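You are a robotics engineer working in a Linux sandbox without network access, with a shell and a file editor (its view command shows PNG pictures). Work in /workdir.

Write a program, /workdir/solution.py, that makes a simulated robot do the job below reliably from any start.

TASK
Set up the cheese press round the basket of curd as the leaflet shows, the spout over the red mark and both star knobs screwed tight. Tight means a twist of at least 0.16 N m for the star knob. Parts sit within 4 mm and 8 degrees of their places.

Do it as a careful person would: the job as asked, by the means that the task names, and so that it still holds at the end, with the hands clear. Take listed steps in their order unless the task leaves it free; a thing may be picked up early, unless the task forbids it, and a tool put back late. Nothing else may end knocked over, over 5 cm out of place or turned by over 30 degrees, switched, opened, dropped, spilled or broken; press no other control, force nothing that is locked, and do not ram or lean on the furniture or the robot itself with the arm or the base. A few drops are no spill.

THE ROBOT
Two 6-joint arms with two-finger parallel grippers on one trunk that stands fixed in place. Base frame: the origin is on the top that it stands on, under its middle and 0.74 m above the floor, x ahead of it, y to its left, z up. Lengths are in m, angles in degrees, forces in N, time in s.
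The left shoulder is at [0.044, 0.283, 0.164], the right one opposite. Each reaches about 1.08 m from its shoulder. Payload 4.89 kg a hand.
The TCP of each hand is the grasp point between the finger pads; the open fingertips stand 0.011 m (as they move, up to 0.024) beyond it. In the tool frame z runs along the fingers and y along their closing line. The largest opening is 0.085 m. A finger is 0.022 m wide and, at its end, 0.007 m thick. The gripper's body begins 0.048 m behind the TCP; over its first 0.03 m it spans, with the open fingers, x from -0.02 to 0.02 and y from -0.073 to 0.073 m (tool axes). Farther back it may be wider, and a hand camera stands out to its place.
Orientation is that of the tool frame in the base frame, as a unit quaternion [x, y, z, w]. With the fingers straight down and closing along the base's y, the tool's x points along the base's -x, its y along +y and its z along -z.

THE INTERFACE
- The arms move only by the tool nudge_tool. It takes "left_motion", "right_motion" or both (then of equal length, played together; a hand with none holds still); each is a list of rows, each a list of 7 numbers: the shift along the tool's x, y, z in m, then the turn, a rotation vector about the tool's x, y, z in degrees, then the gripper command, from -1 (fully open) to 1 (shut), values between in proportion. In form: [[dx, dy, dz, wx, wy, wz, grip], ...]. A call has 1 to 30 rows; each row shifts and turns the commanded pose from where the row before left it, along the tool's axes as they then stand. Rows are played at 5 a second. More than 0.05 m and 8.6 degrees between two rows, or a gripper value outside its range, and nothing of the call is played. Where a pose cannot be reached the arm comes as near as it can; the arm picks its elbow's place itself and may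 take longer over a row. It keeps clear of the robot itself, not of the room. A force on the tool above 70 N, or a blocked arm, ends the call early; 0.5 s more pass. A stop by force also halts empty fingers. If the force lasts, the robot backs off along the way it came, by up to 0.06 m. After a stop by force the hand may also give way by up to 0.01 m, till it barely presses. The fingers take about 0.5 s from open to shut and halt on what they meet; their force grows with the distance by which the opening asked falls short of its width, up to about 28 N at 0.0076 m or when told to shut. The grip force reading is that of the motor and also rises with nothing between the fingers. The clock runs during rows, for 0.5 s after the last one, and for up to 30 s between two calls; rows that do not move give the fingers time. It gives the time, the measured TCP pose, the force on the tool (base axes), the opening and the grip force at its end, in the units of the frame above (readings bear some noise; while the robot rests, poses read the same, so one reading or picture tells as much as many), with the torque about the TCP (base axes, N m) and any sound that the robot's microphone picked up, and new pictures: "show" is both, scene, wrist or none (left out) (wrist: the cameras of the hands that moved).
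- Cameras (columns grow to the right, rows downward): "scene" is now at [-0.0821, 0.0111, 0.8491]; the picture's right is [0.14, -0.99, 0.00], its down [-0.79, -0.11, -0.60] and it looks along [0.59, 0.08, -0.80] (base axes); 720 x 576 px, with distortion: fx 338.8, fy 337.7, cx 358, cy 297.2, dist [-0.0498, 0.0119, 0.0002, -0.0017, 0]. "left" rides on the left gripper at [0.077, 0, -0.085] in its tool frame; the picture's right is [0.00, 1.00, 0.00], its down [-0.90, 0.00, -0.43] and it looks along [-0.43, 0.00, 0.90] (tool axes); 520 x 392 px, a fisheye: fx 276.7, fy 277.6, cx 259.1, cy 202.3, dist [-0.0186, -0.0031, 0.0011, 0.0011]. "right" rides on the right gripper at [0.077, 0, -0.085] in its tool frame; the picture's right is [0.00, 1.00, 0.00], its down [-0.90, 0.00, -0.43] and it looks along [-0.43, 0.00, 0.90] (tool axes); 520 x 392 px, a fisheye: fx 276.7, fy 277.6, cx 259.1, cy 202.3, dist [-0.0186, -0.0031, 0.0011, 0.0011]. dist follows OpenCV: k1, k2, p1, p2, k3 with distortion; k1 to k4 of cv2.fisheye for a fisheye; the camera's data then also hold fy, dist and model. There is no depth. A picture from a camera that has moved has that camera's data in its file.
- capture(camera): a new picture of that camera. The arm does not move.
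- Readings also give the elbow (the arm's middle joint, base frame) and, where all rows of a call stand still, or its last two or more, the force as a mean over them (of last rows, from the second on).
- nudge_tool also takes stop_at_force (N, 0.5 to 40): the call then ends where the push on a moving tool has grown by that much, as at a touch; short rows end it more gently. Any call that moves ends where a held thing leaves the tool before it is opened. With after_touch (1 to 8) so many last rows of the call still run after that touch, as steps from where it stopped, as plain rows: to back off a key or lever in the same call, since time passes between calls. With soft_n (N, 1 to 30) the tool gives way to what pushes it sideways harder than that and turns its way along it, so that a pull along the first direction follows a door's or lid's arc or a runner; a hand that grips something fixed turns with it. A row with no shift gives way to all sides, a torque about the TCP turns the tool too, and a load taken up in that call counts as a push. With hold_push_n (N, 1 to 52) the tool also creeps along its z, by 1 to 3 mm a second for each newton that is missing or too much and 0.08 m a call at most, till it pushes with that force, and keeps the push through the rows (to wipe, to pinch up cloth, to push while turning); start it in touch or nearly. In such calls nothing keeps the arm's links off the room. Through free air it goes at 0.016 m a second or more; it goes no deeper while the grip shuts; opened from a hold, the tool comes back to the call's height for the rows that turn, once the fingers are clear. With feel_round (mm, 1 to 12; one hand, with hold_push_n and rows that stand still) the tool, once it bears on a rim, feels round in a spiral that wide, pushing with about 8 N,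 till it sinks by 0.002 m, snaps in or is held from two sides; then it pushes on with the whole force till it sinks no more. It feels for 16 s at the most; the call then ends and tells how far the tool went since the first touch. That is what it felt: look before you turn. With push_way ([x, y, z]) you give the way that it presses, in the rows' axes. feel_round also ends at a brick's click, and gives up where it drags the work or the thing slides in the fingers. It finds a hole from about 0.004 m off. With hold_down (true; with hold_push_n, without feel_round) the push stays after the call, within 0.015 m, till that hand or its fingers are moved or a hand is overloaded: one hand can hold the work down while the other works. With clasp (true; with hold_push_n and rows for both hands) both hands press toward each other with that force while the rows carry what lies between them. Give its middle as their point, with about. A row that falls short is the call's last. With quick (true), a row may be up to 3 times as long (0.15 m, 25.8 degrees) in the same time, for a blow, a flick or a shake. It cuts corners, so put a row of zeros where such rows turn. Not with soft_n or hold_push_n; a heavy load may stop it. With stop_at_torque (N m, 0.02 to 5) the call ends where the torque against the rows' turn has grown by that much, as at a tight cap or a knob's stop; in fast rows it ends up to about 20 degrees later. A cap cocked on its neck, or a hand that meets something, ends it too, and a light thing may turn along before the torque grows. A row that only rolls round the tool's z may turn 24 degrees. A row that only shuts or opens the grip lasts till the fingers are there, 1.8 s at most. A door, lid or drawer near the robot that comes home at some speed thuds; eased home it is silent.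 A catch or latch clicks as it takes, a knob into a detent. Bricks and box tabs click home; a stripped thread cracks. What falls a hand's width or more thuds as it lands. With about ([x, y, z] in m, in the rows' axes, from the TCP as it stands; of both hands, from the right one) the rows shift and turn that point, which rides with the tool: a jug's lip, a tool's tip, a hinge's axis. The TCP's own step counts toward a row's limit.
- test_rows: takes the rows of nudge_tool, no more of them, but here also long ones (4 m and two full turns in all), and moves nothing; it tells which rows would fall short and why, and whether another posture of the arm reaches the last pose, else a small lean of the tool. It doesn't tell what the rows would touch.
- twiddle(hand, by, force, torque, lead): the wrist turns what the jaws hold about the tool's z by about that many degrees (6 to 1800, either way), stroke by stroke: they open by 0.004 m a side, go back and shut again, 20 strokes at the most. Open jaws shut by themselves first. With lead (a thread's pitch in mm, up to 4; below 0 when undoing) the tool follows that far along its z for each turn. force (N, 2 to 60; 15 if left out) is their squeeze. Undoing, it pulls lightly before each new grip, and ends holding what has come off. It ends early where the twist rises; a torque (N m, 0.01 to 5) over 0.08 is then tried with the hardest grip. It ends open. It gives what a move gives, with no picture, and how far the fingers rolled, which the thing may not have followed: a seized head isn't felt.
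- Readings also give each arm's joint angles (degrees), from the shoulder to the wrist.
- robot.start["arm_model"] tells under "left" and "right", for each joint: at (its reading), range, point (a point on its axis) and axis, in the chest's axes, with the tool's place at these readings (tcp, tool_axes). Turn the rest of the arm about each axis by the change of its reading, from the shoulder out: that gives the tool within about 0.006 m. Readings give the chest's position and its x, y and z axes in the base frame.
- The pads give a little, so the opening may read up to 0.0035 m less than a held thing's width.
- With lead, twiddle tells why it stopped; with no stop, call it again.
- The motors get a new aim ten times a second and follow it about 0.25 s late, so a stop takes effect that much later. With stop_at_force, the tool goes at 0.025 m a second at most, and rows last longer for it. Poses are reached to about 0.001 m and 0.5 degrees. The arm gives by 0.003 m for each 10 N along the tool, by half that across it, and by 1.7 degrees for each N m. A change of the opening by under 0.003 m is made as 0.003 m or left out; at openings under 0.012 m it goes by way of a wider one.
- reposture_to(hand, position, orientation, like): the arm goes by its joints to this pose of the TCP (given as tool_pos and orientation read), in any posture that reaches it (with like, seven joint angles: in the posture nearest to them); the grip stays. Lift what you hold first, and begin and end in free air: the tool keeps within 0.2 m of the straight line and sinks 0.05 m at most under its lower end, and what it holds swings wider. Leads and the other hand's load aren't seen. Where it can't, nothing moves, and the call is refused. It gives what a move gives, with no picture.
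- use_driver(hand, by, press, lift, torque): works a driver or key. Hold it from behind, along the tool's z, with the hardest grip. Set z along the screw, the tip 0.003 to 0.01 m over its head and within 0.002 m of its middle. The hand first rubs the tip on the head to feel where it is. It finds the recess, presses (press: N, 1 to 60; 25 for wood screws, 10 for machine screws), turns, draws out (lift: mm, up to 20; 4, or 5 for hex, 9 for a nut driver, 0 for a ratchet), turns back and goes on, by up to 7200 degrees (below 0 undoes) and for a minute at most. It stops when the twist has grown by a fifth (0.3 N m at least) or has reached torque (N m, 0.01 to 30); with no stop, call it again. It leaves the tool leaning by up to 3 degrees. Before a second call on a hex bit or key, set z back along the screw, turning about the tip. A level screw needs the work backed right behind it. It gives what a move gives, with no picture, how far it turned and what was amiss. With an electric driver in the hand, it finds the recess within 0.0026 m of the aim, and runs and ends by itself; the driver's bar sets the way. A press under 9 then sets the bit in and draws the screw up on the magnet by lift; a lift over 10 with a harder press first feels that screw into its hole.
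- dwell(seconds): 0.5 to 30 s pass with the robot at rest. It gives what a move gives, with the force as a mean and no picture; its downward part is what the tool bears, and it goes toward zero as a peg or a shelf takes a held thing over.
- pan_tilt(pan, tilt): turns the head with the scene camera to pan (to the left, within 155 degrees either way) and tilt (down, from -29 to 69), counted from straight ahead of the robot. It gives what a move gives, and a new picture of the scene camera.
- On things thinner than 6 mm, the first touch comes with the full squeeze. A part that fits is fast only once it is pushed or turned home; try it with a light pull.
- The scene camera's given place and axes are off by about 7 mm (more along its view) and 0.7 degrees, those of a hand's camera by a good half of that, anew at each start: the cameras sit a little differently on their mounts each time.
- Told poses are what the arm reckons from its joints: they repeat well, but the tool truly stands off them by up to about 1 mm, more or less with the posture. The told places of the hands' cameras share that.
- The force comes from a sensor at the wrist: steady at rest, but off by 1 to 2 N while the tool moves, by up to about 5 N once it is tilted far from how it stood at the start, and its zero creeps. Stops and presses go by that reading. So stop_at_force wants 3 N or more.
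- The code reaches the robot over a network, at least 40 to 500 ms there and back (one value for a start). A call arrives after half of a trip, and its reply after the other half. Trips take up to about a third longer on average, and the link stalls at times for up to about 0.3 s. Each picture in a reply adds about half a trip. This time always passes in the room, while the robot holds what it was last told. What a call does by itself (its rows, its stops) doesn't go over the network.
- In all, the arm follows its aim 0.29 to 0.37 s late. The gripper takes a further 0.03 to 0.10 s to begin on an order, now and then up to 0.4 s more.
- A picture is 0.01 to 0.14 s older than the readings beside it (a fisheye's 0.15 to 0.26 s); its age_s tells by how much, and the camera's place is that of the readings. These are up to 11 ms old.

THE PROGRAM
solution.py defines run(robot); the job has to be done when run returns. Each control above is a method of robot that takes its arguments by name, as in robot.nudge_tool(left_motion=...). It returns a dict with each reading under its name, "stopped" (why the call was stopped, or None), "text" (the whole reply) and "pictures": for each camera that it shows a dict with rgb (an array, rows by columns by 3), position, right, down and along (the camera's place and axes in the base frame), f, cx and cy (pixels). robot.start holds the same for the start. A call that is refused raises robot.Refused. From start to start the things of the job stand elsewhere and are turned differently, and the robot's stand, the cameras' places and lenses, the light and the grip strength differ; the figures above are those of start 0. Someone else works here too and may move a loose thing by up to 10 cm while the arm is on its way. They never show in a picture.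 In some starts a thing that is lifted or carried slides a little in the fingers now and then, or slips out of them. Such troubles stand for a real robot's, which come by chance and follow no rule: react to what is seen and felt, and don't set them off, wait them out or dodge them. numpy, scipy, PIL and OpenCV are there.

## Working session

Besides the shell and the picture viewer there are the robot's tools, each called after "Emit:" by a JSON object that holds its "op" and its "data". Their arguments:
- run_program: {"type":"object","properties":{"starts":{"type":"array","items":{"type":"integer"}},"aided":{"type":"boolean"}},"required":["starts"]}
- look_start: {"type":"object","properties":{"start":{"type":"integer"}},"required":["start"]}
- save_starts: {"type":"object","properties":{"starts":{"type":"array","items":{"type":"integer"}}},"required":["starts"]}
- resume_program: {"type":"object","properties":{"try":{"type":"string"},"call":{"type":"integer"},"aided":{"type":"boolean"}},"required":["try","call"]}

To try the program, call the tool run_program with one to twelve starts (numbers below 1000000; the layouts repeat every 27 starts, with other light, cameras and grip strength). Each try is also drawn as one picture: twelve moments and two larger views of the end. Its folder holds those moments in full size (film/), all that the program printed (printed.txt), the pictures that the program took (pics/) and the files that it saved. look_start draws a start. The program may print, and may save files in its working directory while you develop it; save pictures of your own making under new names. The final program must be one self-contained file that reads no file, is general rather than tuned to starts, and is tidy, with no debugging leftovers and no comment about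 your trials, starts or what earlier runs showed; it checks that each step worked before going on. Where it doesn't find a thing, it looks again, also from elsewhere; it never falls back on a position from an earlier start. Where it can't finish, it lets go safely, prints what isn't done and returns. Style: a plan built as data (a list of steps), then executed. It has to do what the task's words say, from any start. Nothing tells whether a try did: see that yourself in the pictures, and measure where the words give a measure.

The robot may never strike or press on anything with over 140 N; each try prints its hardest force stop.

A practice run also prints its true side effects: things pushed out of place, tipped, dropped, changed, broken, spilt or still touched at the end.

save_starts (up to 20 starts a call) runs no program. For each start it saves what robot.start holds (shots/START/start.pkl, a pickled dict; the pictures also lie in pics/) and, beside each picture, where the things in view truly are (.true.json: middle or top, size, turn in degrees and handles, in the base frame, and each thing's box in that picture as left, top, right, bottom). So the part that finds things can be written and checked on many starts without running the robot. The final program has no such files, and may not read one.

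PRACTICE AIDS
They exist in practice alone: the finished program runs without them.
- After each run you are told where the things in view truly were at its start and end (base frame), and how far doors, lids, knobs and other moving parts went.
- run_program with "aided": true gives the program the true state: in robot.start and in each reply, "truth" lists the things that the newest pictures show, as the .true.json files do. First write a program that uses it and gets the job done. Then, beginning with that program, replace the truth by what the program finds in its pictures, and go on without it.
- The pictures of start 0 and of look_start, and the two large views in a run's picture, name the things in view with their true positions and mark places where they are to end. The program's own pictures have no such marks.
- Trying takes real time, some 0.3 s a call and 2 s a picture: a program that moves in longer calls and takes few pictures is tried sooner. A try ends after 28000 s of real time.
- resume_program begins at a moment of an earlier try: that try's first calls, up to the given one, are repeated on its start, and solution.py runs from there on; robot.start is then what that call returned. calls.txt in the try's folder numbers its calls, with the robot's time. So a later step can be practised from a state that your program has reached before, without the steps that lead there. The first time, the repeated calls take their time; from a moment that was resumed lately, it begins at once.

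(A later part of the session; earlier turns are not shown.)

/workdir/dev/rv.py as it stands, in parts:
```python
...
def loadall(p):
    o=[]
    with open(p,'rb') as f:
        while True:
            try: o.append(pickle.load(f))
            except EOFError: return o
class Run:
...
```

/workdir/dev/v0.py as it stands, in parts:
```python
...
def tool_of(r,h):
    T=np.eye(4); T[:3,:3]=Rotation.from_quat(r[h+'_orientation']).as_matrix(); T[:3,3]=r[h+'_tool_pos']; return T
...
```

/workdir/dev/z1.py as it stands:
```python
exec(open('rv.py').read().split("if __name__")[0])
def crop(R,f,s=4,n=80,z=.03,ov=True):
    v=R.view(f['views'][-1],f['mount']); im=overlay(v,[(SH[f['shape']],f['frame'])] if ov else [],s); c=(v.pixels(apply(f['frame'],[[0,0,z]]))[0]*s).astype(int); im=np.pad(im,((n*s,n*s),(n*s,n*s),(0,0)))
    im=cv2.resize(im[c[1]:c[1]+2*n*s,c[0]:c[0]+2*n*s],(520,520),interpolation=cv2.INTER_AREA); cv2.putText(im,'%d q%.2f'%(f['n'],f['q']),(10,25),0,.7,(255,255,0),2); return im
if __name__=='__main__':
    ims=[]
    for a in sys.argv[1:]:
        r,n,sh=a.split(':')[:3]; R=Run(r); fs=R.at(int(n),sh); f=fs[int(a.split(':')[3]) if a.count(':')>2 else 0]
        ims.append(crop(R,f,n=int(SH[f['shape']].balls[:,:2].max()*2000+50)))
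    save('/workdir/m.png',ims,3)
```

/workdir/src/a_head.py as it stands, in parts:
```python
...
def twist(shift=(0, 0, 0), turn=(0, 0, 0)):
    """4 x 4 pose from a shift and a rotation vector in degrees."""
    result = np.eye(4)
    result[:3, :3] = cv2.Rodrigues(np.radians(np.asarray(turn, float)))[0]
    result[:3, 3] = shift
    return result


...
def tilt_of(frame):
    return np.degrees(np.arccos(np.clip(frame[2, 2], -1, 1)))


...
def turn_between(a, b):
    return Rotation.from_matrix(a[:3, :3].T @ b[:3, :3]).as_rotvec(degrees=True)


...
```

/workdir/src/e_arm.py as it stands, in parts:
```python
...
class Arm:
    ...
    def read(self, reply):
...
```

```bash
cd /workdir/dev && python3 z1.py 21.3:229:knob:0 21.3:232:knob:0 21.3:232:knob:1 21.3:237:knob:0 21.3:225:knob 21.3:222:knob
```

```text
(no output)
```

View /workdir/m.png

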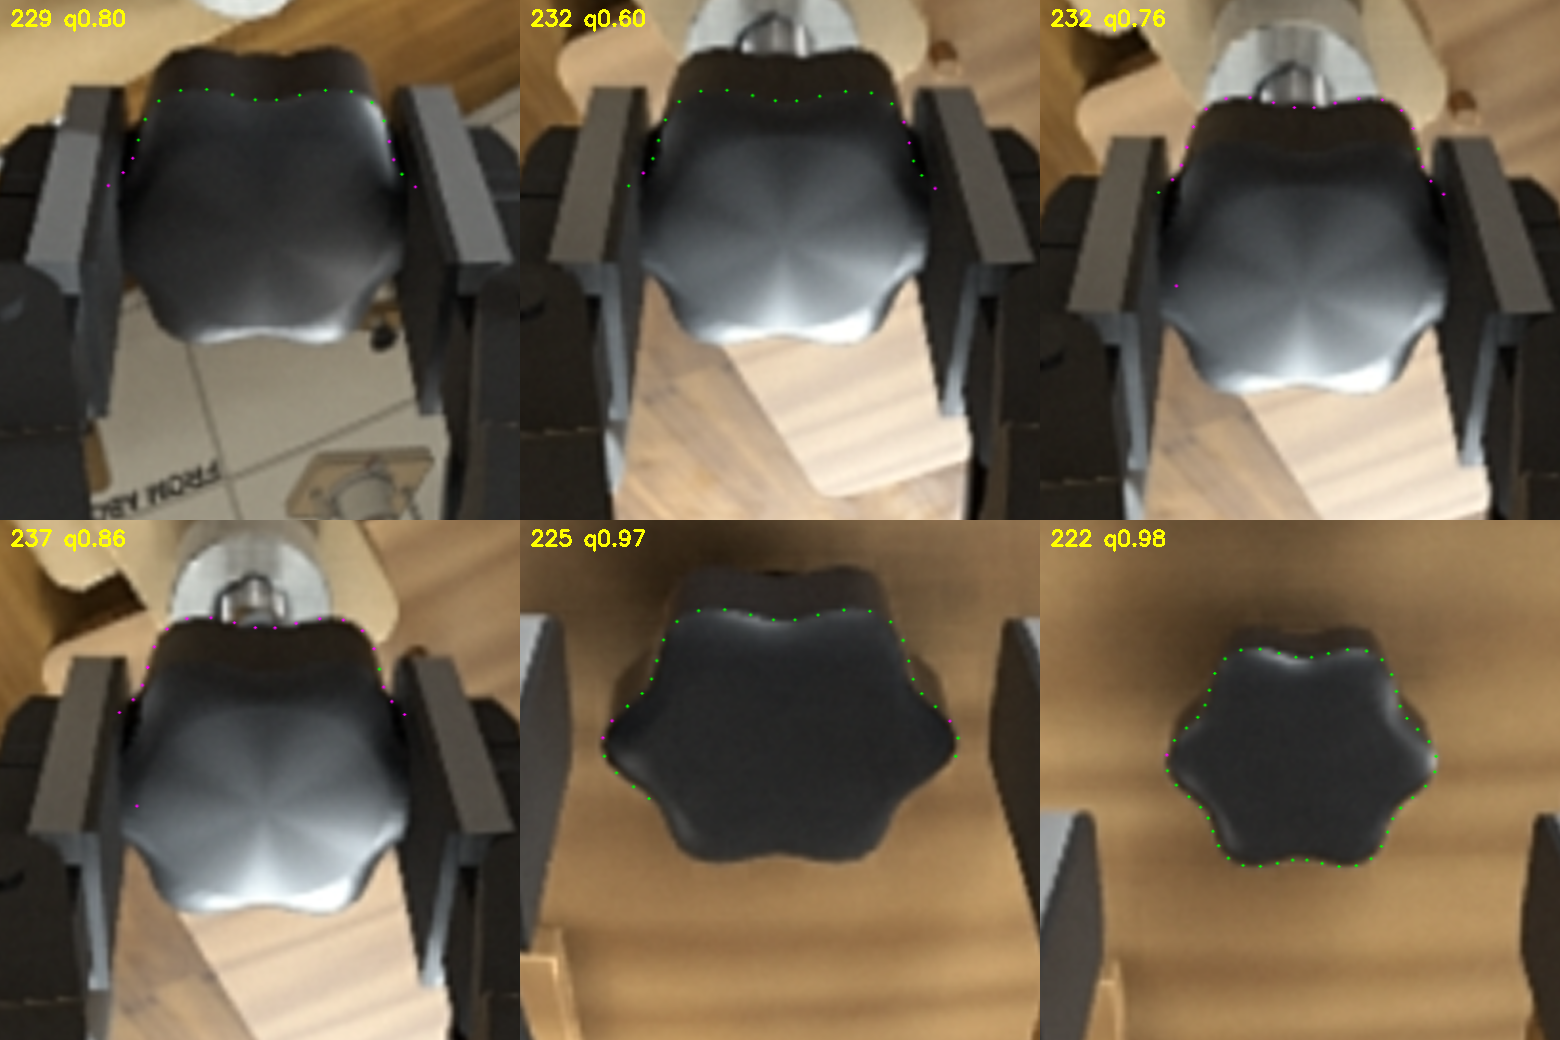

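```bash
cd /workdir/runs && for s in 1 3 4 0; do echo "== $s"; grep -A4 'start_thread' 021_start$s/printed.txt | grep -v '^--\|start_thread\|nudge 3  ' | cut -c1-150 | sed 's/nudge//; s/gap.*034[0-9]//; s/.stop_at_force.: //; s/.hold_push_n.: //' | awk '{printf "%s |", $0; if (NR%3==0) print ""}' | sed 's/   */ /g' | head -24; done
```

```text
== 1
[194 419] r 30 {4} [0.3431, -0.0656, 0.2256] F [0.1, 0.7, 3.3] Mz 0.01 |[195 421] r 8 {4} [0.3377, -0.0674, 0.2255] F [1.3, -0.7, 5.8] Mz 0.01 |[197 425] r 8 {5} [0.3373, -0.0673, 0.2308] F [0.4, -0.1, -0.3] Mz -0.01 |
[206 449] r 30 {4} [0.3421, -0.0647, 0.2255] F [0.0, 0.7, 5.6] Mz -0.03 |[207 452] r 8 {4} [0.3367, -0.0661, 0.2257] F [1.4, 0.0, 3.6] Mz 0.02 |[209 456] r 8 {5} [0.3366, -0.0663, 0.2312] F [0.4, 0.3, -0.5] Mz -0.01 |
[243 511] r 30 {4} [0.3438, -0.0675, 0.2267] F [-0.2, 0.8, 0.2] Mz 0.02 |[244 514] r 8 {4} [0.3378, -0.0673, 0.225] F [0.0, -2.6, 5.3] Mz 0.03 |[246 518] r 8 {5} [0.3379, -0.0674, 0.2297] F [-0.1, 0.4, -0.4] Mz -0.01 |
[255 542] r 30 {4} [0.3462, -0.0661, 0.2266] F [2.4, -0.8, 4.5] Mz -0.01 |[256 545] r 8 {4} [0.3393, -0.0671, 0.2275] F [1.1, -0.7, 3.6] Mz 0.02 |[258 549] r 8 {5} [0.339, -0.0672, 0.233] F [0.4, 1.0, -0.5] Mz -0.01 |
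[268 574] r 30 {4} [0.3452, -0.0647, 0.2271] F [2.9, -0.4, 6.3] Mz -0.02 |[269 576] r 8 {4} [0.3382, -0.0661, 0.2277] F [2.2, 0.8, 5.5] Mz -0.04 |[271 580] r 8 {5} [0.338, -0.0651, 0.2333] F [0.9, 0.3, 0.0] Mz 0.03 |
[307 640] r 30 {4} [0.3431, -0.0708, 0.2255] F [1.7, -0.1, 1.2] Mz 0.04 |[308 643] r 9 {4} [0.3327, -0.0714, 0.2239] F [-6.0, -2.7, 2.2] Mz 0.09 |[310 647] r 8 {5} [0.3352, -0.0704, 0.2307] F [0.3, 0.5, 0.2] Mz -0.02 |
[320 672] r 30 {4} [0.3451, -0.0705, 0.2236] F [0.8, -3.0, 0.5] Mz 0.02 |[321 675] r 8 {4} [0.3378, -0.0715, 0.2262] F [1.5, -0.5, 3.2] Mz 0.03 |[323 679] r 8 {5} [0.338, -0.0714, 0.2322] F [0.7, 0.1, -1.2] Mz 0.03 |
[332 702] r 30 {4} [0.3462, -0.0679, 0.228] F [1.4, -1.0, 7.3] Mz 0.0 |[333 705] r 8 {4} [0.3386, -0.0695, 0.2292] F [1.9, -1.8, 6.3] Mz 0.0 |[335 709] r 8 {5} [0.3382, -0.0694, 0.2345] F [-0.1, 0.5, 0.1] Mz -0.04 |
[501 977] r 30 {4} [0.3383, -0.0642, 0.2297] F [-0.1, 0.4, 4.2] Mz -0.01 |[502 979] r 8 {4} [0.3338, -0.0652, 0.2301] F [1.0, 0.2, 6.1] Mz -0.01 |[504 983] r 8 {5} [0.3327, -0.0654, 0.2344] F [0.7, 0.2, 0.6] Mz 0.0 |
[523 1019] r 30 {4} [0.3408, -0.0673, 0.2273] F [-4.2, -0.1, 3.0] Mz 0.02 |[524 1022] r 9 {4} [0.3338, -0.0661, 0.2276] F [-4.1, 4.4, 2.5] Mz 0.06 |[526 1026] r 8 {5} [0.335, -0.0668, 0.233] F [0.7, 0.6, 0.7] Mz -0.02 |
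[540 1056] r 30 {4} [0.3427, -0.0675, 0.2243] F [-7.6, 3.3, 5.9] Mz 0.12 |[541 1059] r 9 {4} [0.3331, -0.0668, 0.2239] F [-5.0, 0.7, 3.2] Mz 0.08 |[543 1062] r 8 {5} [0.3332, -0.067, 0.224] F [-3.5, -0.1, 1.6] Mz 0.03 TOUCH |
[576 1125] r 30 {4} [0.4973, 0.0498, 0.2213] F [1.2, 0.3, 4.9] Mz -0.02 |[577 1128] r 8 {4} [0.4933, 0.0479, 0.2215] F [1.3, -0.6, 2.9] Mz 0.0 |[579 1132] r 8 {5} [0.4931, 0.048, 0.2265] F [0.6, 0.9, 0.1] Mz -0.02 |
[686 1304] r 30 {4} [0.4978, 0.047, 0.2258] F [0.9, -0.1, 4.3] Mz 0.0 |[687 1307] r 8 {4} [0.4922, 0.0453, 0.2264] F [-0.6, -2.2, 5.5] Mz 0.01 |[689 1311] r 8 {5} [0.4923, 0.0457, 0.2314] F [0.7, 0.5, 0.8] Mz 0.0 |
[700 1337] r 30 {4} [0.4964, 0.0457, 0.2259] F [1.7, 0.4, 3.3] Mz 0.0 |[701 1340] r 8 {4} [0.4913, 0.0449, 0.226] F [0.8, -1.7, 4.1] Mz 0.0 |[703 1344] r 8 {5} [0.491, 0.045, 0.2317] F [0.6, 0.4, 0.5] Mz -0.01 |
[815 1523] r 30 {4} [0.4953, 0.0483, 0.222] F [2.2, -0.3, 4.6] Mz 0.02 |[816 1526] r 8 {4} [0.4921, 0.0463, 0.2216] F [1.5, -0.8, 5.7] Mz 0.04 |[818 1530] r 8 {5} [0.4913, 0.0469, 0.2264] F [0.4, 0.9, -0.1] Mz -0.01 |
[832 1560] r 30 {4} [0.4969, 0.0474, 0.2263] F [0.8, 0.3, 5.3] Mz 0.0 |[833 1563] r 8 {4} [0.4913, 0.0459, 0.2262] F [1.0, -1.1, 3.3] Mz 0.02 |[835 1567] r 8 {5} [0.4909, 0.0461, 0.2318] F [-0.1, 0.9, -0.5] Mz -0.04 |
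[859 1611] r 30 {4} [0.4988, 0.0428, 0.2256] F [2.9, 0.7, 6.9] Mz 0.04 |[860 1614] r 8 {4} [0.49, 0.041, 0.2258] F [0.7, -2.4, 6.6] Mz 0.08 |[862 1618] r 8 {5} [0.4903, 0.0422, 0.2313] F [1.1, 0.3, -0.1] Mz 0.03 |
[871 1642] r 30 {4} [0.5022, 0.0424, 0.2328] F [0.6, -0.3, 6.0] Mz 0.02 |[872 1644] r 8 {4} [0.4923, 0.0403, 0.2338] F [3.3, -0.9, 6.4] Mz 0.05 |[874 1648] r 8 {5} [0.4915, 0.0412, 0.2388] F [0.5, 1.1, 0.3] Mz 0.0 |
[883 1672] r 30 {4} [0.5038, 0.0443, 0.2332] F [2.7, 0.6, 6.2] Mz 0.02 |[884 1674] r 8 {4} [0.4933, 0.043, 0.2339] F [3.7, 0.7, 5.9] Mz 0.06 |[886 1679] r 8 {5} [0.4928, 0.043, 0.2382] F [0.0, 0.8, 0.3] Mz -0.03 |
[895 1702] r 30 {4} [0.5013, 0.0467, 0.2338] F [1.6, 1.5, 6.1] Mz 0.07 |[896 1705] r 8 {4} [0.4913, 0.0452, 0.2342] F [1.6, 0.5, 7.2] Mz 0.07 |[898 1709] r 8 {5} [0.4904, 0.045, 0.2383] F [0.9, 1.0, 0.2] Mz 0.02 |
[907 1733] r 30 {4} [0.4987, 0.0487, 0.2341] F [1.7, 3.0, 5.8] Mz 0.04 |[908 1735] r 8 {4} [0.4884, 0.0467, 0.2342] F [0.5, 1.4, 6.1] Mz 0.01 |[910 1739] r 8 {5} [0.4876, 0.0467, 0.2385] F [-0.2, 1.1, 0.4] Mz -0.06 |
[934 1783] r 30 {4} [0.4977, 0.0402, 0.2336] F [1.3, 1.1, 4.9] Mz 0.04 |[935 1786] r 8 {4} [0.4868, 0.0389, 0.2329] F [1.0, -1.1, 4.9] Mz 0.04 |[937 1790] r 8 {5} [0.4866, 0.0397, 0.2385] F [1.1, 0.9, -0.1] Mz 0.04 |
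[946 1814] r 30 {4} [0.5007, 0.0394, 0.2327] F [2.1, 0.6, 6.5] Mz 0.04 |[947 1816] r 8 {4} [0.4895, 0.0376, 0.233] F [1.5, -1.6, 5.0] Mz 0.06 |[949 1820] r 8 {5} [0.4902, 0.0391, 0.2383] F [0.5, 1.5, 0.6] Mz -0.02 |
[958 1845] r 30 {4} [0.5029, 0.0405, 0.2325] F [2.6, -0.8, 3.8] Mz 0.02 |[959 1847] r 8 {4} [0.4922, 0.0375, 0.2336] F [0.4, -2.0, 5.9] Mz 0.04 |[961 1851] r 8 {5} [0.4924, 0.0391, 0.2388] F [1.1, 1.0, 0.1] Mz 0.04 |
== 3
[306 513] r 30 {4} [0.2747, -0.0321, 0.2189] F [-1.1, 0.7, 2.3] Mz 0.0 |[307 516] r 9 {4} [0.2735, -0.0321, 0.2182] F [-0.5, 0.2, 4.4] Mz 0.03 |[309 519] r 8 {5} [0.2743, -0.0325, 0.2244] F [0.2, -0.2, -0.3] Mz 0.0 |
[409 663] r 30 {4} [0.276, -0.0309, 0.2269] F [1.7, 1.0, 5.9] Mz 0.05 |[410 665] r 8 {4} [0.2705, -0.0323, 0.2263] F [0.9, 1.1, 4.9] Mz 0.0 |[412 669] r 8 {5} [0.27, -0.0324, 0.2315] F [0.0, 0.5, 0.8] Mz -0.01 |
[446 720] r 30 {4} [0.2839, -0.0338, 0.2265] F [1.6, 2.2, 2.7] Mz 0.12 |[447 722] r 9 {4} [0.2745, -0.0352, 0.2252] F [0.0, 1.5, 3.9] Mz -0.05 |[449 726] r 8 {5} [0.2745, -0.0346, 0.2313] F [-0.6, 0.4, 0.8] Mz -0.03 |
[476 786] r 30 {4} [0.2724, -0.0273, 0.2195] F [-6.5, -4.8, 3.2] Mz 0.02 |[477 788] r 9 {4} [0.2741, -0.0274, 0.2194] F [-1.9, -0.1, 1.1] Mz 0.04 |[479 791] r 8 {5} [0.2741, -0.0274, 0.2194] F [0.1, 0.4, 0.3] Mz 0.04 TOUCH |
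[503 835] r 30 {4} [0.4094, 0.106, 0.2219] F [1.7, 7.9, 3.8] Mz 0.04 |[504 837] r 8 {4} [0.4107, 0.1059, 0.2216] F [9.7, 7.9, 3.2] Mz 0.04 |[506 840] r 8 {5} [0.4102, 0.1057, 0.2224] F [6.3, 4.2, -2.2] Mz 0.02 TOUCH |
== 4
[215 446] r 30 {4} [0.3597, -0.0797, 0.2227] F [-0.6, -0.3, 4.7] Mz 0.03 |[216 448] r 8 {4} [0.3541, -0.0795, 0.2229] F [0.3, -0.7, 2.3] Mz 0.03 |[218 452] r 8 {5} [0.3539, -0.0793, 0.2278] F [-0.9, -0.1, -1.5] Mz -0.02 |
[256 512] r 30 {4} [0.362, -0.082, 0.2214] F [1.4, 0.1, 4.4] Mz 0.0 |[257 515] r 8 {4} [0.3546, -0.0817, 0.2216] F [-1.2, -0.9, 4.2] Mz -0.02 |[259 518] r 8 {5} [0.3539, -0.0818, 0.226] F [-1.1, -0.4, -2.2] Mz -0.02 |
[268 542] r 30 {4} [0.3628, -0.0802, 0.2231] F [1.5, 0.5, 4.2] Mz 0.03 |[269 544] r 8 {4} [0.3554, -0.0804, 0.2233] F [-0.6, -1.1, 3.0] Mz 0.0 |[271 548] r 8 {5} [0.3556, -0.0802, 0.2287] F [-1.3, -0.1, -2.3] Mz -0.02 |
[280 571] r 30 {4} [0.3635, -0.0775, 0.222] F [1.9, 0.4, 3.0] Mz 0.04 |[281 573] r 8 {4} [0.3559, -0.0776, 0.2224] F [-0.2, 0.1, 3.6] Mz -0.01 |[283 577] r 8 {5} [0.3557, -0.0769, 0.2271] F [-1.5, -0.1, -2.3] Mz -0.03 |
[292 601] r 30 {4} [0.3624, -0.077, 0.2223] F [2.5, 1.1, 3.4] Mz 0.08 |[293 603] r 8 {4} [0.3543, -0.0771, 0.2224] F [-0.2, -0.8, 3.3] Mz -0.02 |[295 607] r 8 {5} [0.3548, -0.0761, 0.2269] F [-1.0, -0.1, -2.3] Mz -0.01 |
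[331 664] r 30 {4} [0.3614, -0.0837, 0.2233] F [1.6, 0.8, 2.5] Mz 0.08 |[332 667] r 8 {4} [0.3534, -0.0838, 0.2217] F [-4.2, -6.2, 2.1] Mz -0.02 |[334 671] r 8 {5} [0.3549, -0.0823, 0.2276] F [-1.0, 0.3, -2.4] Mz -0.02 |
[344 695] r 30 {4} [0.3655, -0.0822, 0.2227] F [4.3, -5.1, 3.3] Mz 0.07 |[345 698] r 8 {4} [0.3578, -0.0817, 0.224] F [-1.7, -2.9, 3.5] Mz -0.06 |[347 702] r 8 {5} [0.3578, -0.0812, 0.229] F [-1.5, 0.6, -2.1] Mz -0.09 |
[356 725] r 30 {4} [0.3651, -0.0805, 0.2287] F [2.4, 0.3, 3.2] Mz 0.04 |[357 727] r 8 {4} [0.3582, -0.0811, 0.2294] F [-1.5, -3.4, 6.0] Mz 0.0 |[359 731] r 8 {5} [0.3577, -0.0798, 0.2338] F [-1.3, 0.2, -2.5] Mz -0.04 |
[386 795] r 30 {4} [0.3574, -0.0747, 0.2191] F [-2.0, -4.4, 2.3] Mz 0.05 |[387 798] r 8 {4} [0.3573, -0.0746, 0.2189] F [-0.3, -5.5, 1.8] Mz 0.04 |[389 801] r 8 {5} [0.3571, -0.0745, 0.2189] F [-1.2, -0.7, -0.7] Mz 0.01 TOUCH |
[495 953] r 30 {4} [0.4896, 0.0605, 0.2153] F [0.4, -8.3, -0.4] Mz 0.08 |[496 956] r 8 {4} [0.4831, 0.0625, 0.2145] F [-7.4, -4.2, 1.9] Mz 0.01 |[498 959] r 8 {5} [0.4833, 0.0624, 0.2146] F [-4.0, -3.2, -1.1] Mz 0.0 TOUCH |
== 0
[252 458] l 30 {4} [0.4849, -0.0086, 0.2255] F [-0.2, -0.6, 5.2] Mz -0.02 |[253 460] l 9 {4} [0.4817, -0.0023, 0.2235] F [-1.0, -1.8, 2.8] Mz 0.05 |[255 464] l 8 {5} [0.4827, -0.0023, 0.2299] F [0.1, -1.0, 0.7] Mz 0.05 |
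[264 486] l 30 {4} [0.4845, -0.0098, 0.223] F [-1.9, -0.7, 1.7] Mz -0.06 |[265 488] l 9 {4} [0.4806, -0.0034, 0.2237] F [-3.5, -1.9, 3.7] Mz 0.11 |[267 492] l 8 {5} [0.4803, -0.0032, 0.2294] F [-1.4, -1.6, 0.1] Mz 0.09 |
[294 532] l 30 {4} [0.4839, -0.0116, 0.2216] F [-1.3, -0.4, 2.7] Mz -0.02 |[295 534] l 9 {4} [0.4804, -0.0048, 0.2214] F [-1.0, -1.7, 2.8] Mz 0.05 |[297 538] l 8 {5} [0.4801, -0.0045, 0.2281] F [-0.9, -1.3, -0.5] Mz 0.05 |
[306 560] l 30 {4} [0.4851, -0.0112, 0.2179] F [-1.7, -0.2, 3.2] Mz -0.08 |[307 562] l 9 {4} [0.4804, -0.003, 0.218] F [-2.5, -2.1, 2.9] Mz 0.14 |[309 566] l 8 {5} [0.4804, -0.0032, 0.224] F [-2.7, -1.5, 0.4] Mz 0.15 |
[392 683] l 30 {4} [0.4839, -0.0066, 0.2236] F [0.6, -0.9, 4.3] Mz 0.02 |[393 685] l 9 {4} [0.4817, -0.002, 0.2235] F [-0.4, -1.9, 3.5] Mz 0.04 |[395 689] l 8 {5} [0.482, -0.0024, 0.2302] F [-1.4, -0.7, 0.2] Mz 0.01 |
[404 710] l 30 {4} [0.4853, -0.0089, 0.2218] F [-1.6, -0.2, 1.0] Mz -0.03 |[405 713] l 9 {4} [0.4824, -0.0034, 0.2203] F [-1.4, -2.5, 1.9] Mz 0.06 |[407 716] l 8 {5} [0.483, -0.0031, 0.2271] F [-1.9, -0.9, 0.4] Mz 0.04 |
[433 756] l 30 {4} [0.4856, -0.0106, 0.2186] F [-1.7, -0.7, 2.4] Mz -0.08 |[434 759] l 9 {4} [0.4824, -0.0043, 0.2183] F [-1.9, -2.3, 1.7] Mz 0.11 |[436 762] l 8 {5} [0.4822, -0.0042, 0.2243] F [-2.0, -0.9, 1.2] Mz 0.06 |
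[445 784] l 30 {4} [0.4833, -0.0121, 0.2165] F [-6.2, -2.4, 3.3] Mz -0.05 |[446 786] l 9 {4} [0.4786, -0.0023, 0.2181] F [-6.3, 2.2, 0.6] Mz 0.19 |[448 789] l 8 {5} [0.4785, -0.0024, 0.2192] F [-4.2, 2.3, 1.6] Mz 0.11 TOUCH |
```

```bash
cd /workdir/runs && grep ' T cheese press base' 021_start1/printed.txt | cut -c1-100; grep -n -B8 -A12 'not to be seen in the fingers' 021_start4/printed.txt | cut -c1-170 | head -40
```

```text
[1 0]       T cheese press base [0.415, -0.006, 0.096] 36.0 0 [0.0, 0.191]
[537 1046]       T cheese press base [0.416, -0.007, 0.096] 36.0 0 [0.0, 0.191]
[547 1068]       T cheese press base [0.416, -0.005, 0.096] 36.0 0 [0.0, 0.191]
[1139 2197]       T cheese press base [0.418, -0.006, 0.096] 37.0 0 [0.0, 0.191]
[1152 2390]       T cheese press base [0.432, -0.032, 0.096] 19.0 0 [0.0, 0.191]
193-[125 269]     fit press 1 (0.4231,-0.0048,-0.0000,y47.3,t0.0) d [ 0.1 -0.4 -0. ] q0.95 s0.73  
194-[127 274]    r nudge 4 {'stop_at_force': 6} [0.423, -0.0055, 0.2228] F [0.0, -0.4, -0.6] Mz 0.02 gap 0.04   
195-[128 275]       T cross bar [0.423, -0.005, 0.207] -133.0 0 [0.197, 0.218]
196-[128 275]     fit cross bar 1 (0.4229,-0.0038,0.1992,y-132.5,t0.4) d [-0.1  1.  -0. ] q0.45 s0.49  
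197-[128 275]     fit cross bar 1 (0.4244,-0.0023,0.2095,y-132.8,t1.4) d [ 1.4  2.6 10.2] q0.45 s0.47  
198-[129 277] > put_back right cross bar (0.6655,0.2884,0.0489,y137.4,t7.0) lean -7 spin 180 score 0.047
199-[131 287]    r nudge 25 {'stop_at_force': 4.0} [0.6632, 0.2856, 0.0545] F [-0.6, -0.1, -0.1] Mz 0.04 gap 0.04 TOUCH  
200-[132 288]    r nudge 1  [0.6632, 0.2856, 0.0545] F [-0.8, -0.4, -0.3] Mz 0.03 gap 0.06   
201:cross bar over both rods: the cross bar is not to be seen in the fingers
202-[133 290] > take right cross bar (0.6655,0.2884,0.0489,y137.4,t7.0) lean -7 spin 180 score 0.047
203-[134 291]    r nudge 1  [0.6595, 0.2815, 0.0988] F [-0.7, -0.1, -0.9] Mz 0.01 gap 0.06   
204-[136 294]       T cross bar [0.665, 0.287, 0.034] 137.0 0 [0.024, 0.044]
205-[136 294]    loose collar(227,-136,16) collar(182,-81,16) knob(530,289,16) knob(483,238,16) bar(666,288,24)
206-[136 294]     fit cross bar 1 (0.6649,0.2878,0.0238,y137.6,t0.0) d [-0.6 -0.5 -0.1] q0.93 s1.00  
207-[138 296]     fit cross bar 2 (0.6653,0.2877,0.0239,y137.6,t0.0) d [ 0.4 -0.1 -0.1] q0.96 s0.97  
208-[138 296]     fit cross bar 2 (0.6657,0.2901,0.0162,y137.9,t0.0) d [-2.   2.8  0.2] q0.53 s0.97  
209-[138 296]     fit cross bar 2 (0.6822,0.2814,0.0001,y137.5,t0.0) d [ 8.8 -4.9  0.1] q0.33 s1.00  
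210-[138 296]     fit cross bar 2 (0.6653,0.2877,0.0238,y137.6,t0.0) d [ 0. -0. -0.] q0.95 s0.97  
211-[138 296]     fit cross bar 2 (0.6653,0.2877,0.0239,y137.6,t0.0) d [ 0. -0. -0.] q0.96 s0.97  
212-[140 300]    r nudge 9 {'stop_at_force': 4.0} [0.6649, 0.2882, 0.0485] F [-0.2, -0.8, -0.1] Mz 0.04 gap 0.06   
213-[141 301]     fit cross bar 1 (0.6656,0.2876,0.0241,y137.6,t0.0) d [ 0.4 -0.1  0.2] q0.98 s0.54  
```

```bash
cd /workdir/dev && cat > z3.py <<'E'
exec(open('rv.py').read().split("if __name__")[0])
def calls(rn): return {c[0]:c for c in loadall(Run(rn).dir+'/calls.pkl')}
def cmd(C,n):
    _,name,k,r=C[n]; h='left' if 'left_motion' in k else 'right'; T=T0=tool_of(C[n-1][3],h); P=[]
    for row in k[h+'_motion']: T=T@twist(row[:3],row[3:6]); P.append(T)
    return T0,P,tool_of(r,h)
if __name__=='__main__':
  for rn,ns in (('21.4',(215,216,256,257,386,387)),('21.1',(194,195,576,577)),('21.3',(306,307,503,504)),('21.0',(252,253))):
    C=calls(rn)
    for n in ns:
        T0,P,E=cmd(C,n); Q=np.array([p[:3,3] for p in P])
        print(rn,n,'start',T0[:3,3],'tilt %.1f'%(180-tilt_of(T0)),'cmd end',P[-1][:3,3],'span',np.ptp(Q,axis=0)*1000,'err',(E-P[-1])[:3,3]*1000,turn_between(P[-1],E).round(1))
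E
python3 z3.py
```

```text
21.4 215 start [ 0.3534 -0.0745  0.2267] tilt 14.4 cmd end [ 0.3608 -0.0789  0.2267] span [9.9617 9.3519 0.    ] err [-1.1038 -0.8431 -3.9844] [-0.3  0.3 -0.3]
21.4 216 start [ 0.3597 -0.0797  0.2227] tilt 14.8 cmd end [ 0.3544 -0.0795  0.2227] span [4.6811 0.8467 0.0096] err [-0.2913  0.0288  0.2121] [-0.2 -0.2 -0. ]
21.4 256 start [ 0.352  -0.0765  0.2217] tilt 23.5 cmd end [ 0.3612 -0.0819  0.2217] span [12.2817 11.5781  0.    ] err [ 0.7737 -0.1141 -0.3056] [ 0.  -0.1  0.7]
21.4 257 start [ 0.362  -0.082   0.2214] tilt 23.4 cmd end [ 0.3555 -0.0816  0.2214] span [5.7557 1.1344 0.0183] err [-0.8598 -0.0935  0.1773] [ 0.3  0.3 -0.1]
21.4 386 start [ 0.3574 -0.0745  0.2201] tilt 0.3 cmd end [ 0.3574 -0.0751  0.2201] span [0.5996 0.7597 0.    ] err [ 0.0298  0.4438 -0.999 ] [-0.  -0.3  0.1]
21.4 387 start [ 0.3574 -0.0747  0.2191] tilt 0.3 cmd end [ 0.3571 -0.0744  0.2191] span [0.2159 0.2843 0.0016] err [ 0.1655 -0.2031 -0.1982] [ 0.1 -0.1 -0.2]
21.1 194 start [ 0.3336 -0.0633  0.2262] tilt 11.8 cmd end [ 0.3419 -0.0651  0.2262] span [9.8372 8.1674 0.    ] err [ 1.1753 -0.464  -0.5886] [-0.5 -0.3  0.3]
21.1 195 start [ 0.3431 -0.0656  0.2256] tilt 11.6 cmd end [ 0.3381 -0.0671  0.2256] span [4.5174 1.1604 0.0439] err [-0.39   -0.348  -0.0512] [ 0.3 -0.2  0.1]
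21.1 576 start [0.491  0.0506 0.2232] tilt 16.5 cmd end [0.497  0.0497 0.2232] span [7.1023 5.7927 0.    ] err [ 0.3143  0.0575 -1.8954] [-0.3 -0.6  0.2]
21.1 577 start [0.4973 0.0498 0.2213] tilt 16.0 cmd end [0.4937 0.0486 0.2213] span [3.2287 0.9353 0.0246] err [-0.4308 -0.697   0.2256] [ 0.4  0.  -0.1]
21.3 306 start [ 0.2733 -0.032   0.2292] tilt 3.9 cmd end [ 0.274  -0.0321  0.2292] span [0.9787 0.7201 0.    ] err [  0.6697   0.0113 -10.2981] [-0.3  0.1  0.1]
21.3 307 start [ 0.2747 -0.0321  0.2189] tilt 4.3 cmd end [ 0.2742 -0.0324  0.2189] span [0.4669 0.2297 0.0022] err [-0.701   0.2875 -0.6974] [ 0.1  0.  -0.1]
21.3 503 start [0.4073 0.1047 0.2226] tilt 0.2 cmd end [0.4087 0.105  0.2226] span [1.5757 1.1872 0.    ] err [ 0.698   1.0342 -0.7023] [-0.1  0.3 -0. ]
21.3 504 start [0.4094 0.106  0.2219] tilt 0.3 cmd end [0.4087 0.1055 0.2219] span [0.6249 0.3967 0.0009] err [ 1.9724  0.3959 -0.2989] [-0.5  0.1  0.3]
21.0 252 start [0.4834 0.0018 0.226 ] tilt 14.6 cmd end [ 0.4844 -0.0077  0.226 ] span [ 8.1988 11.1605  0.    ] err [ 0.5092 -0.8786 -0.4861] [-0.3 -0.2  0.1]
21.0 253 start [ 0.4849 -0.0086  0.2255] tilt 14.6 cmd end [ 0.4816 -0.0029  0.2255] span [2.6052 5.3317 0.0387] err [ 0.0617  0.5997 -1.957 ] [ 0.2 -0.4 -0.3]
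```

```bash
cd /workdir/runs && awk '/carry_out first star knob screwed/{f=1} f' 021_start1/printed.txt | grep -v 'settle\| T [^sc]' | cut -c1-260 | head -24; awk '/carry_out first star knob screwed/{f=1} f' 021_start3/printed.txt | grep -v 'settle\| T [^sc]\|fit star' | cut -c1-260 | head -40; cd ../dev; python3 - <<'E'
exec(open('z3.py').read().split("if __name__==")[0].replace('"if __name__"','"if __name__"'))
for rn in('21.1','21.3'):
  for n,c in calls(rn).items():
    if c[1]=='twiddle': print(rn,n,c[3]['text'][:420].replace('\n',' | '))
E
```

```text
[1139 2197] > carry_out first star knob screwed down
[1140 2198]    r nudge 1  [0.4935, 0.0499, 0.2592] F [0.5, 0.4, 0.4] Mz -0.03 gap 0.0552   
[1142 2205]     fit press 1 (0.4151,-0.0083,-0.0000,y36.7,t0.0) d [-2.5 -2.2 -0. ] q0.73 s0.48  
[1142 2205]     fit star knob 1 (0.3407,-0.0644,0.1907,y57.2,t0.0) d [ 1.8  0.7 -0.3] q0.85 s1.00  
[1142 2205]     fit star knob 1 (0.3406,-0.0644,0.1907,y57.1,t0.0) d [ 1.7  0.6 -0.3] q0.79 s1.00  
[1142 2205]     fit star knob 1 (0.3406,-0.0644,0.1907,y57.1,t0.0) d [ 1.7  0.6 -0.3] q0.77 s1.00  
[1142 2205]     fit star knob 1 (0.3407,-0.0644,0.1907,y57.3,t0.0) d [ 1.8  0.7 -0.3] q0.81 s1.00  
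[1144 2209]    r nudge 9 {'stop_at_force': 4.0} [0.339, -0.0645, 0.221] F [0.4, 0.3, 0.6] Mz 0.01 gap 0.0552   
[1145 2275]    r twidd 0 {'by': 900} [0.3412, -0.0623, 0.2175] F [0.4, -0.1, 0.9] Mz -0.01 gap 0.0512   900.0
[1146 2342]    r twidd 0 {'by': 900} [0.3416, -0.0624, 0.2146] F [0.5, -0.5, 0.3] Mz -0.01 gap 0.0512   900.0
[1147 2382]    r twidd 0 {'by': 900} [0.3415, -0.0635, 0.2157] F [0.1, 0.1, 0.3] Mz 0.0 gap 0.0516 the twist at the wrist rose to the torque asked for  85.0
[1148 2383]    r nudge 1  [0.3415, -0.0635, 0.2157] F [0.1, 0.0, 0.1] Mz 0.0 gap 0.0556   
[1149 2385] > carry_out second star knob screwed down
[1150 2386]    r nudge 1  [0.3422, -0.0647, 0.2608] F [0.7, 0.2, 0.5] Mz -0.03 gap 0.0556   
[1152 2390]       T cheese press base [0.432, -0.032, 0.096] 19.0 0 [0.0, 0.191]
[1152 2390]       T curd basket [0.431, -0.032, 0.076] -5.0 0 [0.031, 0.121]
[1152 2390]       T cross bar [0.432, -0.031, 0.153] -162.0 0 [0.143, 0.163]
[1152 2390]       T star knob [0.522, -0.002, 0.201] -136.0 0 [0.189, 0.213]
[1152 2390]       T star knob [0.341, -0.062, 0.194] 136.0 0 [0.182, 0.206]
[1152 2390]     fit press 1 (0.4232,-0.0094,-0.0000,y32.5,t0.0) d [ 8.1 -1.1 -0. ] q0.14 s0.43  
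[1152 2390]     find press ['(0.4313,-0.0321,-0.0000,y18.6,t0.0)q0.47 s0.67']
[1152 2390]     fit press 1 (0.4313,-0.0321,-0.0000,y18.6,t0.0) d [-0.  0. -0.] q0.37 s0.53  
second star knob screwed down: the press is not to be seen
[1153 2392]    r nudge 1  [0.4916, 0.0502, 0.2656] F [0.1, -0.6, 0.7] Mz -0.01 gap 0.0556   
[510 845] > carry_out first star knob screwed down
[511 846]    r nudge 1  [0.4085, 0.1041, 0.2631] F [0.4, 1.1, 0.4] Mz -0.02 gap 0.0552   
[513 853]     fit press 1 (0.3408,0.0352,-0.0001,y45.3,t0.0) d [-1.9 -2.5 -0.1] q0.76 s0.39  
[515 857]    r nudge 10 {'stop_at_force': 4.0} [0.2738, -0.032, 0.219] F [1.0, 0.5, 0.6] Mz 0.01 gap 0.0552   
[516 923]    r twidd 0 {'by': 900} [0.2759, -0.0304, 0.2162] F [0.2, 0.8, 0.2] Mz -0.01 gap 0.0512   900.0
[517 989]    r twidd 0 {'by': 900} [0.2757, -0.0306, 0.2131] F [0.3, 0.7, 0.2] Mz -0.01 gap 0.0512   900.0
[518 1004]    r twidd 0 {'by': 900} [0.2757, -0.0307, 0.213] F [0.4, 0.4, -0.5] Mz 0.0 gap 0.0512 the twist at the wrist rose to the torque asked for  38.0
[519 1005]    r nudge 1  [0.2757, -0.0307, 0.213] F [0.4, 0.6, -0.3] Mz -0.01 gap 0.0552   
[520 1006] > carry_out second star knob screwed down
[521 1008]    r nudge 1  [0.2755, -0.0304, 0.2578] F [0.2, 0.7, 0.1] Mz -0.02 gap 0.0552   
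[523 1011]       T cheese press base [0.343, 0.037, 0.096] 45.0 0 [0.0, 0.191]
[523 1011]       T curd basket [0.342, 0.035, 0.076] 28.0 0 [0.031, 0.121]
[523 1011]       T cross bar [0.342, 0.036, 0.153] -134.0 0 [0.143, 0.163]
[523 1011]       T star knob [0.276, -0.031, 0.194] -160.0 0 [0.182, 0.206]
[523 1011]       T star knob [0.41, 0.104, 0.202] -110.0 0 [0.19, 0.214]
[523 1011]     fit press 1 (0.3417,0.0375,-0.0001,y45.1,t0.0) d [ 0.9  2.3 -0.1] q0.86 s0.34  
[525 1014]    r nudge 10 {'stop_at_force': 4.0} [0.4093, 0.1048, 0.2186] F [0.2, 0.8, 0.4] Mz 0.01 gap 0.0552   
[526 1070]    r twidd 0 {'by': 900} [0.4101, 0.1039, 0.2161] F [0.6, 0.5, 0.5] Mz -0.01 gap 0.0512   900.0
[527 1133]    r twidd 0 {'by': 900} [0.4096, 0.1039, 0.2126] F [0.5, 0.6, 0.7] Mz 0.0 gap 0.0512   900.0
[528 1168]    r twidd 0 {'by': 900} [0.4095, 0.1043, 0.2115] F [1.3, 0.4, 0.5] Mz -0.01 gap 0.0512 the twist at the wrist rose to the torque asked for  181.0
[529 1169]    r nudge 1  [0.4095, 0.1043, 0.2115] F [0.8, 0.7, 0.4] Mz 0.0 gap 0.0552   
[530 1170] > carry_out first star knob tight
[531 1172]    r nudge 1  [0.4093, 0.1051, 0.2566] F [0.9, 0.6, -0.1] Mz -0.02 gap 0.0552   
[533 1174]       T curd basket [0.343, 0.035, 0.076] 28.0 0 [0.031, 0.121]
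[533 1174]       T star knob [0.276, -0.03, 0.194] -161.0 0 [0.182, 0.206]
[533 1174]       T star knob [0.41, 0.104, 0.194] 54.0 0 [0.182, 0.206]
[533 1174]     fit press 1 (0.3397,0.0349,-0.0000,y45.0,t0.0) d [-2.  -2.7 -0. ] q0.77 s0.42  
[535 1179]    r nudge 10 {'stop_at_force': 4.0} [0.2723, -0.032, 0.2123] F [0.4, 0.6, 1.1] Mz 0.0 gap 0.0552   
[536 1180]    r nudge 3  [0.2724, -0.0319, 0.2125] F [0.4, 0.9, 1.0] Mz 0.01 gap 0.0552   
[537 1181]    r nudge 1  [0.2722, -0.0316, 0.2128] F [-0.1, 2.7, 1.9] Mz 0.02 gap 0.0349   
[538 1182]    r nudge 3  [0.2722, -0.0316, 0.2128] F [0.0, 3.0, 1.9] Mz 0.02 gap 0.0349   
[540 1185]    r nudge 3  [0.2722, -0.0315, 0.2128] F [1.2, 6.2, 0.7] Mz 0.32 gap 0.0349   
[541 1186]    r nudge 1  [0.2722, -0.0315, 0.2127] F [1.2, 1.0, 0.5] Mz 0.0 gap 0.0552   
[542 1188] > carry_out second star knob tight
[543 1188]    r nudge 1  [0.2723, -0.0322, 0.2576] F [0.7, 1.4, 0.1] Mz -0.03 gap 0.0552   
[545 1192]     fit press 1 (0.3417,0.0374,-0.0001,y45.0,t0.0) d [ 2.1  2.6 -0.1] q0.86 s0.34  
[547 1196]    r nudge 10 {'stop_at_force': 4.0} [0.408, 0.1047, 0.2104] F [0.6, 0.8, 0.8] Mz 0.01 gap 0.0552   
[548 1197]    r nudge 3  [0.408, 0.1047, 0.2106] F [0.5, 0.8, 1.0] Mz 0.0 gap 0.0552   
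[549 1199]    r nudge 1  [0.4091, 0.1042, 0.211] F [3.4, -2.8, 0.7] Mz 0.03 gap 0.0349   
[550 1200]    r nudge 3  [0.4091, 0.1042, 0.211] F [3.7, -2.6, 1.0] Mz 0.04 gap 0.0349   
21.1 1145 time: 2274.7 | left_tool_pos: [0.2916, 0.2291, 0.4499] | left_orientation: [0.112, 0.994, 0.002, 0.002] | left_wrist_force: [0.1, -0.1, -0.6] | left_mean force: [0.21, -0.27, -0.67] | left_moment: [0.0, -0.01, 0.02] | left_finger_gap: 0.0852 | left_grip_force: 0.0 | left_joint angles: [13.1, -27.2, 0.0, 94.7, 67.7, 90.2, 0.3] | left_elbow: [-0.131, 0.4569, 0.5419] | right_tool_pos: [0.3412, -0.0623, 0.2175] | right_orientation: [-0.483, 0
21.1 1146 time: 2342.1 | left_tool_pos: [0.2916, 0.2291, 0.4499] | left_orientation: [0.112, 0.994, 0.002, 0.002] | left_wrist_force: [0.0, -0.3, -0.5] | left_mean force: [0.25, -0.21, -0.63] | left_moment: [0.03, -0.03, 0.03] | left_finger_gap: 0.0852 | left_grip_force: 0.1 | left_joint angles: [13.1, -27.2, 0.0, 94.7, 67.7, 90.2, 0.3] | left_elbow: [-0.131, 0.4569, 0.5419] | right_tool_pos: [0.3416, -0.0624, 0.2146] | right_orientation: [-0.485, 
21.1 1147 time: 2382.3 | left_tool_pos: [0.2916, 0.2291, 0.4499] | left_orientation: [0.112, 0.994, 0.002, 0.002] | left_wrist_force: [0.3, 0.0, -0.6] | left_mean force: [0.26, -0.12, -0.58] | left_moment: [-0.01, 0.01, 0.03] | left_finger_gap: 0.0852 | left_grip_force: 0.1 | left_joint angles: [13.1, -27.2, 0.0, 94.7, 67.7, 90.2, 0.3] | left_elbow: [-0.131, 0.4569, 0.5419] | right_tool_pos: [0.3415, -0.0635, 0.2157] | right_orientation: [0.928, -0
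21.3 516 time: 922.7 | left_tool_pos: [0.0642, 0.1199, 0.4513] | left_orientation: [0.52, 0.854, -0.001, 0.0] | left_wrist_force: [1.3, 0.3, 0.9] | left_mean force: [1.5, 0.26, 0.87] | left_moment: [-0.02, 0.18, 0.02] | left_finger_gap: 0.0853 | left_grip_force: 0.1 | left_joint angles: [62.6, -27.1, 0.0, 94.5, 67.4, 89.9, -0.1] | left_elbow: [-0.0348, 0.589, 0.542] | right_tool_pos: [0.2759, -0.0304, 0.2162] | right_orientation: [-0.54, 0.842, -0
21.3 517 time: 989.2 | left_tool_pos: [0.0642, 0.1199, 0.4513] | left_orientation: [0.52, 0.854, -0.001, 0.0] | left_wrist_force: [1.6, 0.3, 1.1] | left_mean force: [1.41, 0.3, 1.03] | left_moment: [-0.02, 0.22, 0.02] | left_finger_gap: 0.0853 | left_grip_force: 0.1 | left_joint angles: [62.6, -27.1, 0.0, 94.5, 67.4, 89.9, -0.2] | left_elbow: [-0.0348, 0.589, 0.542] | right_tool_pos: [0.2757, -0.0306, 0.2131] | right_orientation: [-0.538, 0.843, -
21.3 518 time: 1003.7 | left_tool_pos: [0.0642, 0.1199, 0.4513] | left_orientation: [0.52, 0.854, -0.001, 0.0] | left_wrist_force: [1.2, 0.1, 1.1] | left_mean force: [1.34, 0.29, 1.08] | left_moment: [0.02, 0.16, 0.03] | left_finger_gap: 0.0853 | left_grip_force: 0.1 | left_joint angles: [62.6, -27.1, 0.0, 94.5, 67.4, 89.9, -0.2] | left_elbow: [-0.0348, 0.589, 0.542] | right_tool_pos: [0.2757, -0.0307, 0.213] | right_orientation: [-0.645, 0.764, -
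21.3 526 time: 1069.5 | left_tool_pos: [0.0642, 0.1199, 0.4512] | left_orientation: [0.52, 0.854, -0.001, 0.0] | left_wrist_force: [1.2, 0.1, 0.9] | left_mean force: [1.36, 0.14, 1.04] | left_moment: [0.03, 0.16, 0.03] | left_finger_gap: 0.0853 | left_grip_force: 0.0 | left_joint angles: [62.6, -27.1, 0.0, 94.5, 67.4, 89.9, -0.2] | left_elbow: [-0.035, 0.5893, 0.5421] | right_tool_pos: [0.4101, 0.1039, 0.2161] | right_orientation: [0.817, 0.577, -
21.3 527 time: 1133.2 | left_tool_pos: [0.0642, 0.1199, 0.4513] | left_orientation: [0.52, 0.854, -0.001, 0.0] | left_wrist_force: [1.3, 0.1, 0.8] | left_mean force: [1.42, 0.06, 0.95] | left_moment: [0.02, 0.16, 0.03] | left_finger_gap: 0.0853 | left_grip_force: 0.1 | left_joint angles: [62.6, -27.1, 0.0, 94.5, 67.4, 89.9, -0.2] | left_elbow: [-0.035, 0.5893, 0.5421] | right_tool_pos: [0.4096, 0.1039, 0.2126] | right_orientation: [0.817, 0.577, 0
21.3 528 time: 1167.7 | left_tool_pos: [0.0642, 0.1199, 0.4513] | left_orientation: [0.52, 0.854, -0.001, 0.0] | left_wrist_force: [1.6, 0.0, 0.9] | left_mean force: [1.44, 0.05, 1.03] | left_moment: [0.03, 0.21, 0.03] | left_finger_gap: 0.0853 | left_grip_force: 0.1 | left_joint angles: [62.6, -27.1, 0.0, 94.5, 67.4, 89.9, -0.1] | left_elbow: [-0.035, 0.5893, 0.5421] | right_tool_pos: [0.4095, 0.1043, 0.2115] | right_orientation: [-0.454, 0.891, 
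```

```bash
cd /workdir/dev && python3 rv.py 21.3 533:press 545:press 513:press 523:press
```

```text
(no output)
```

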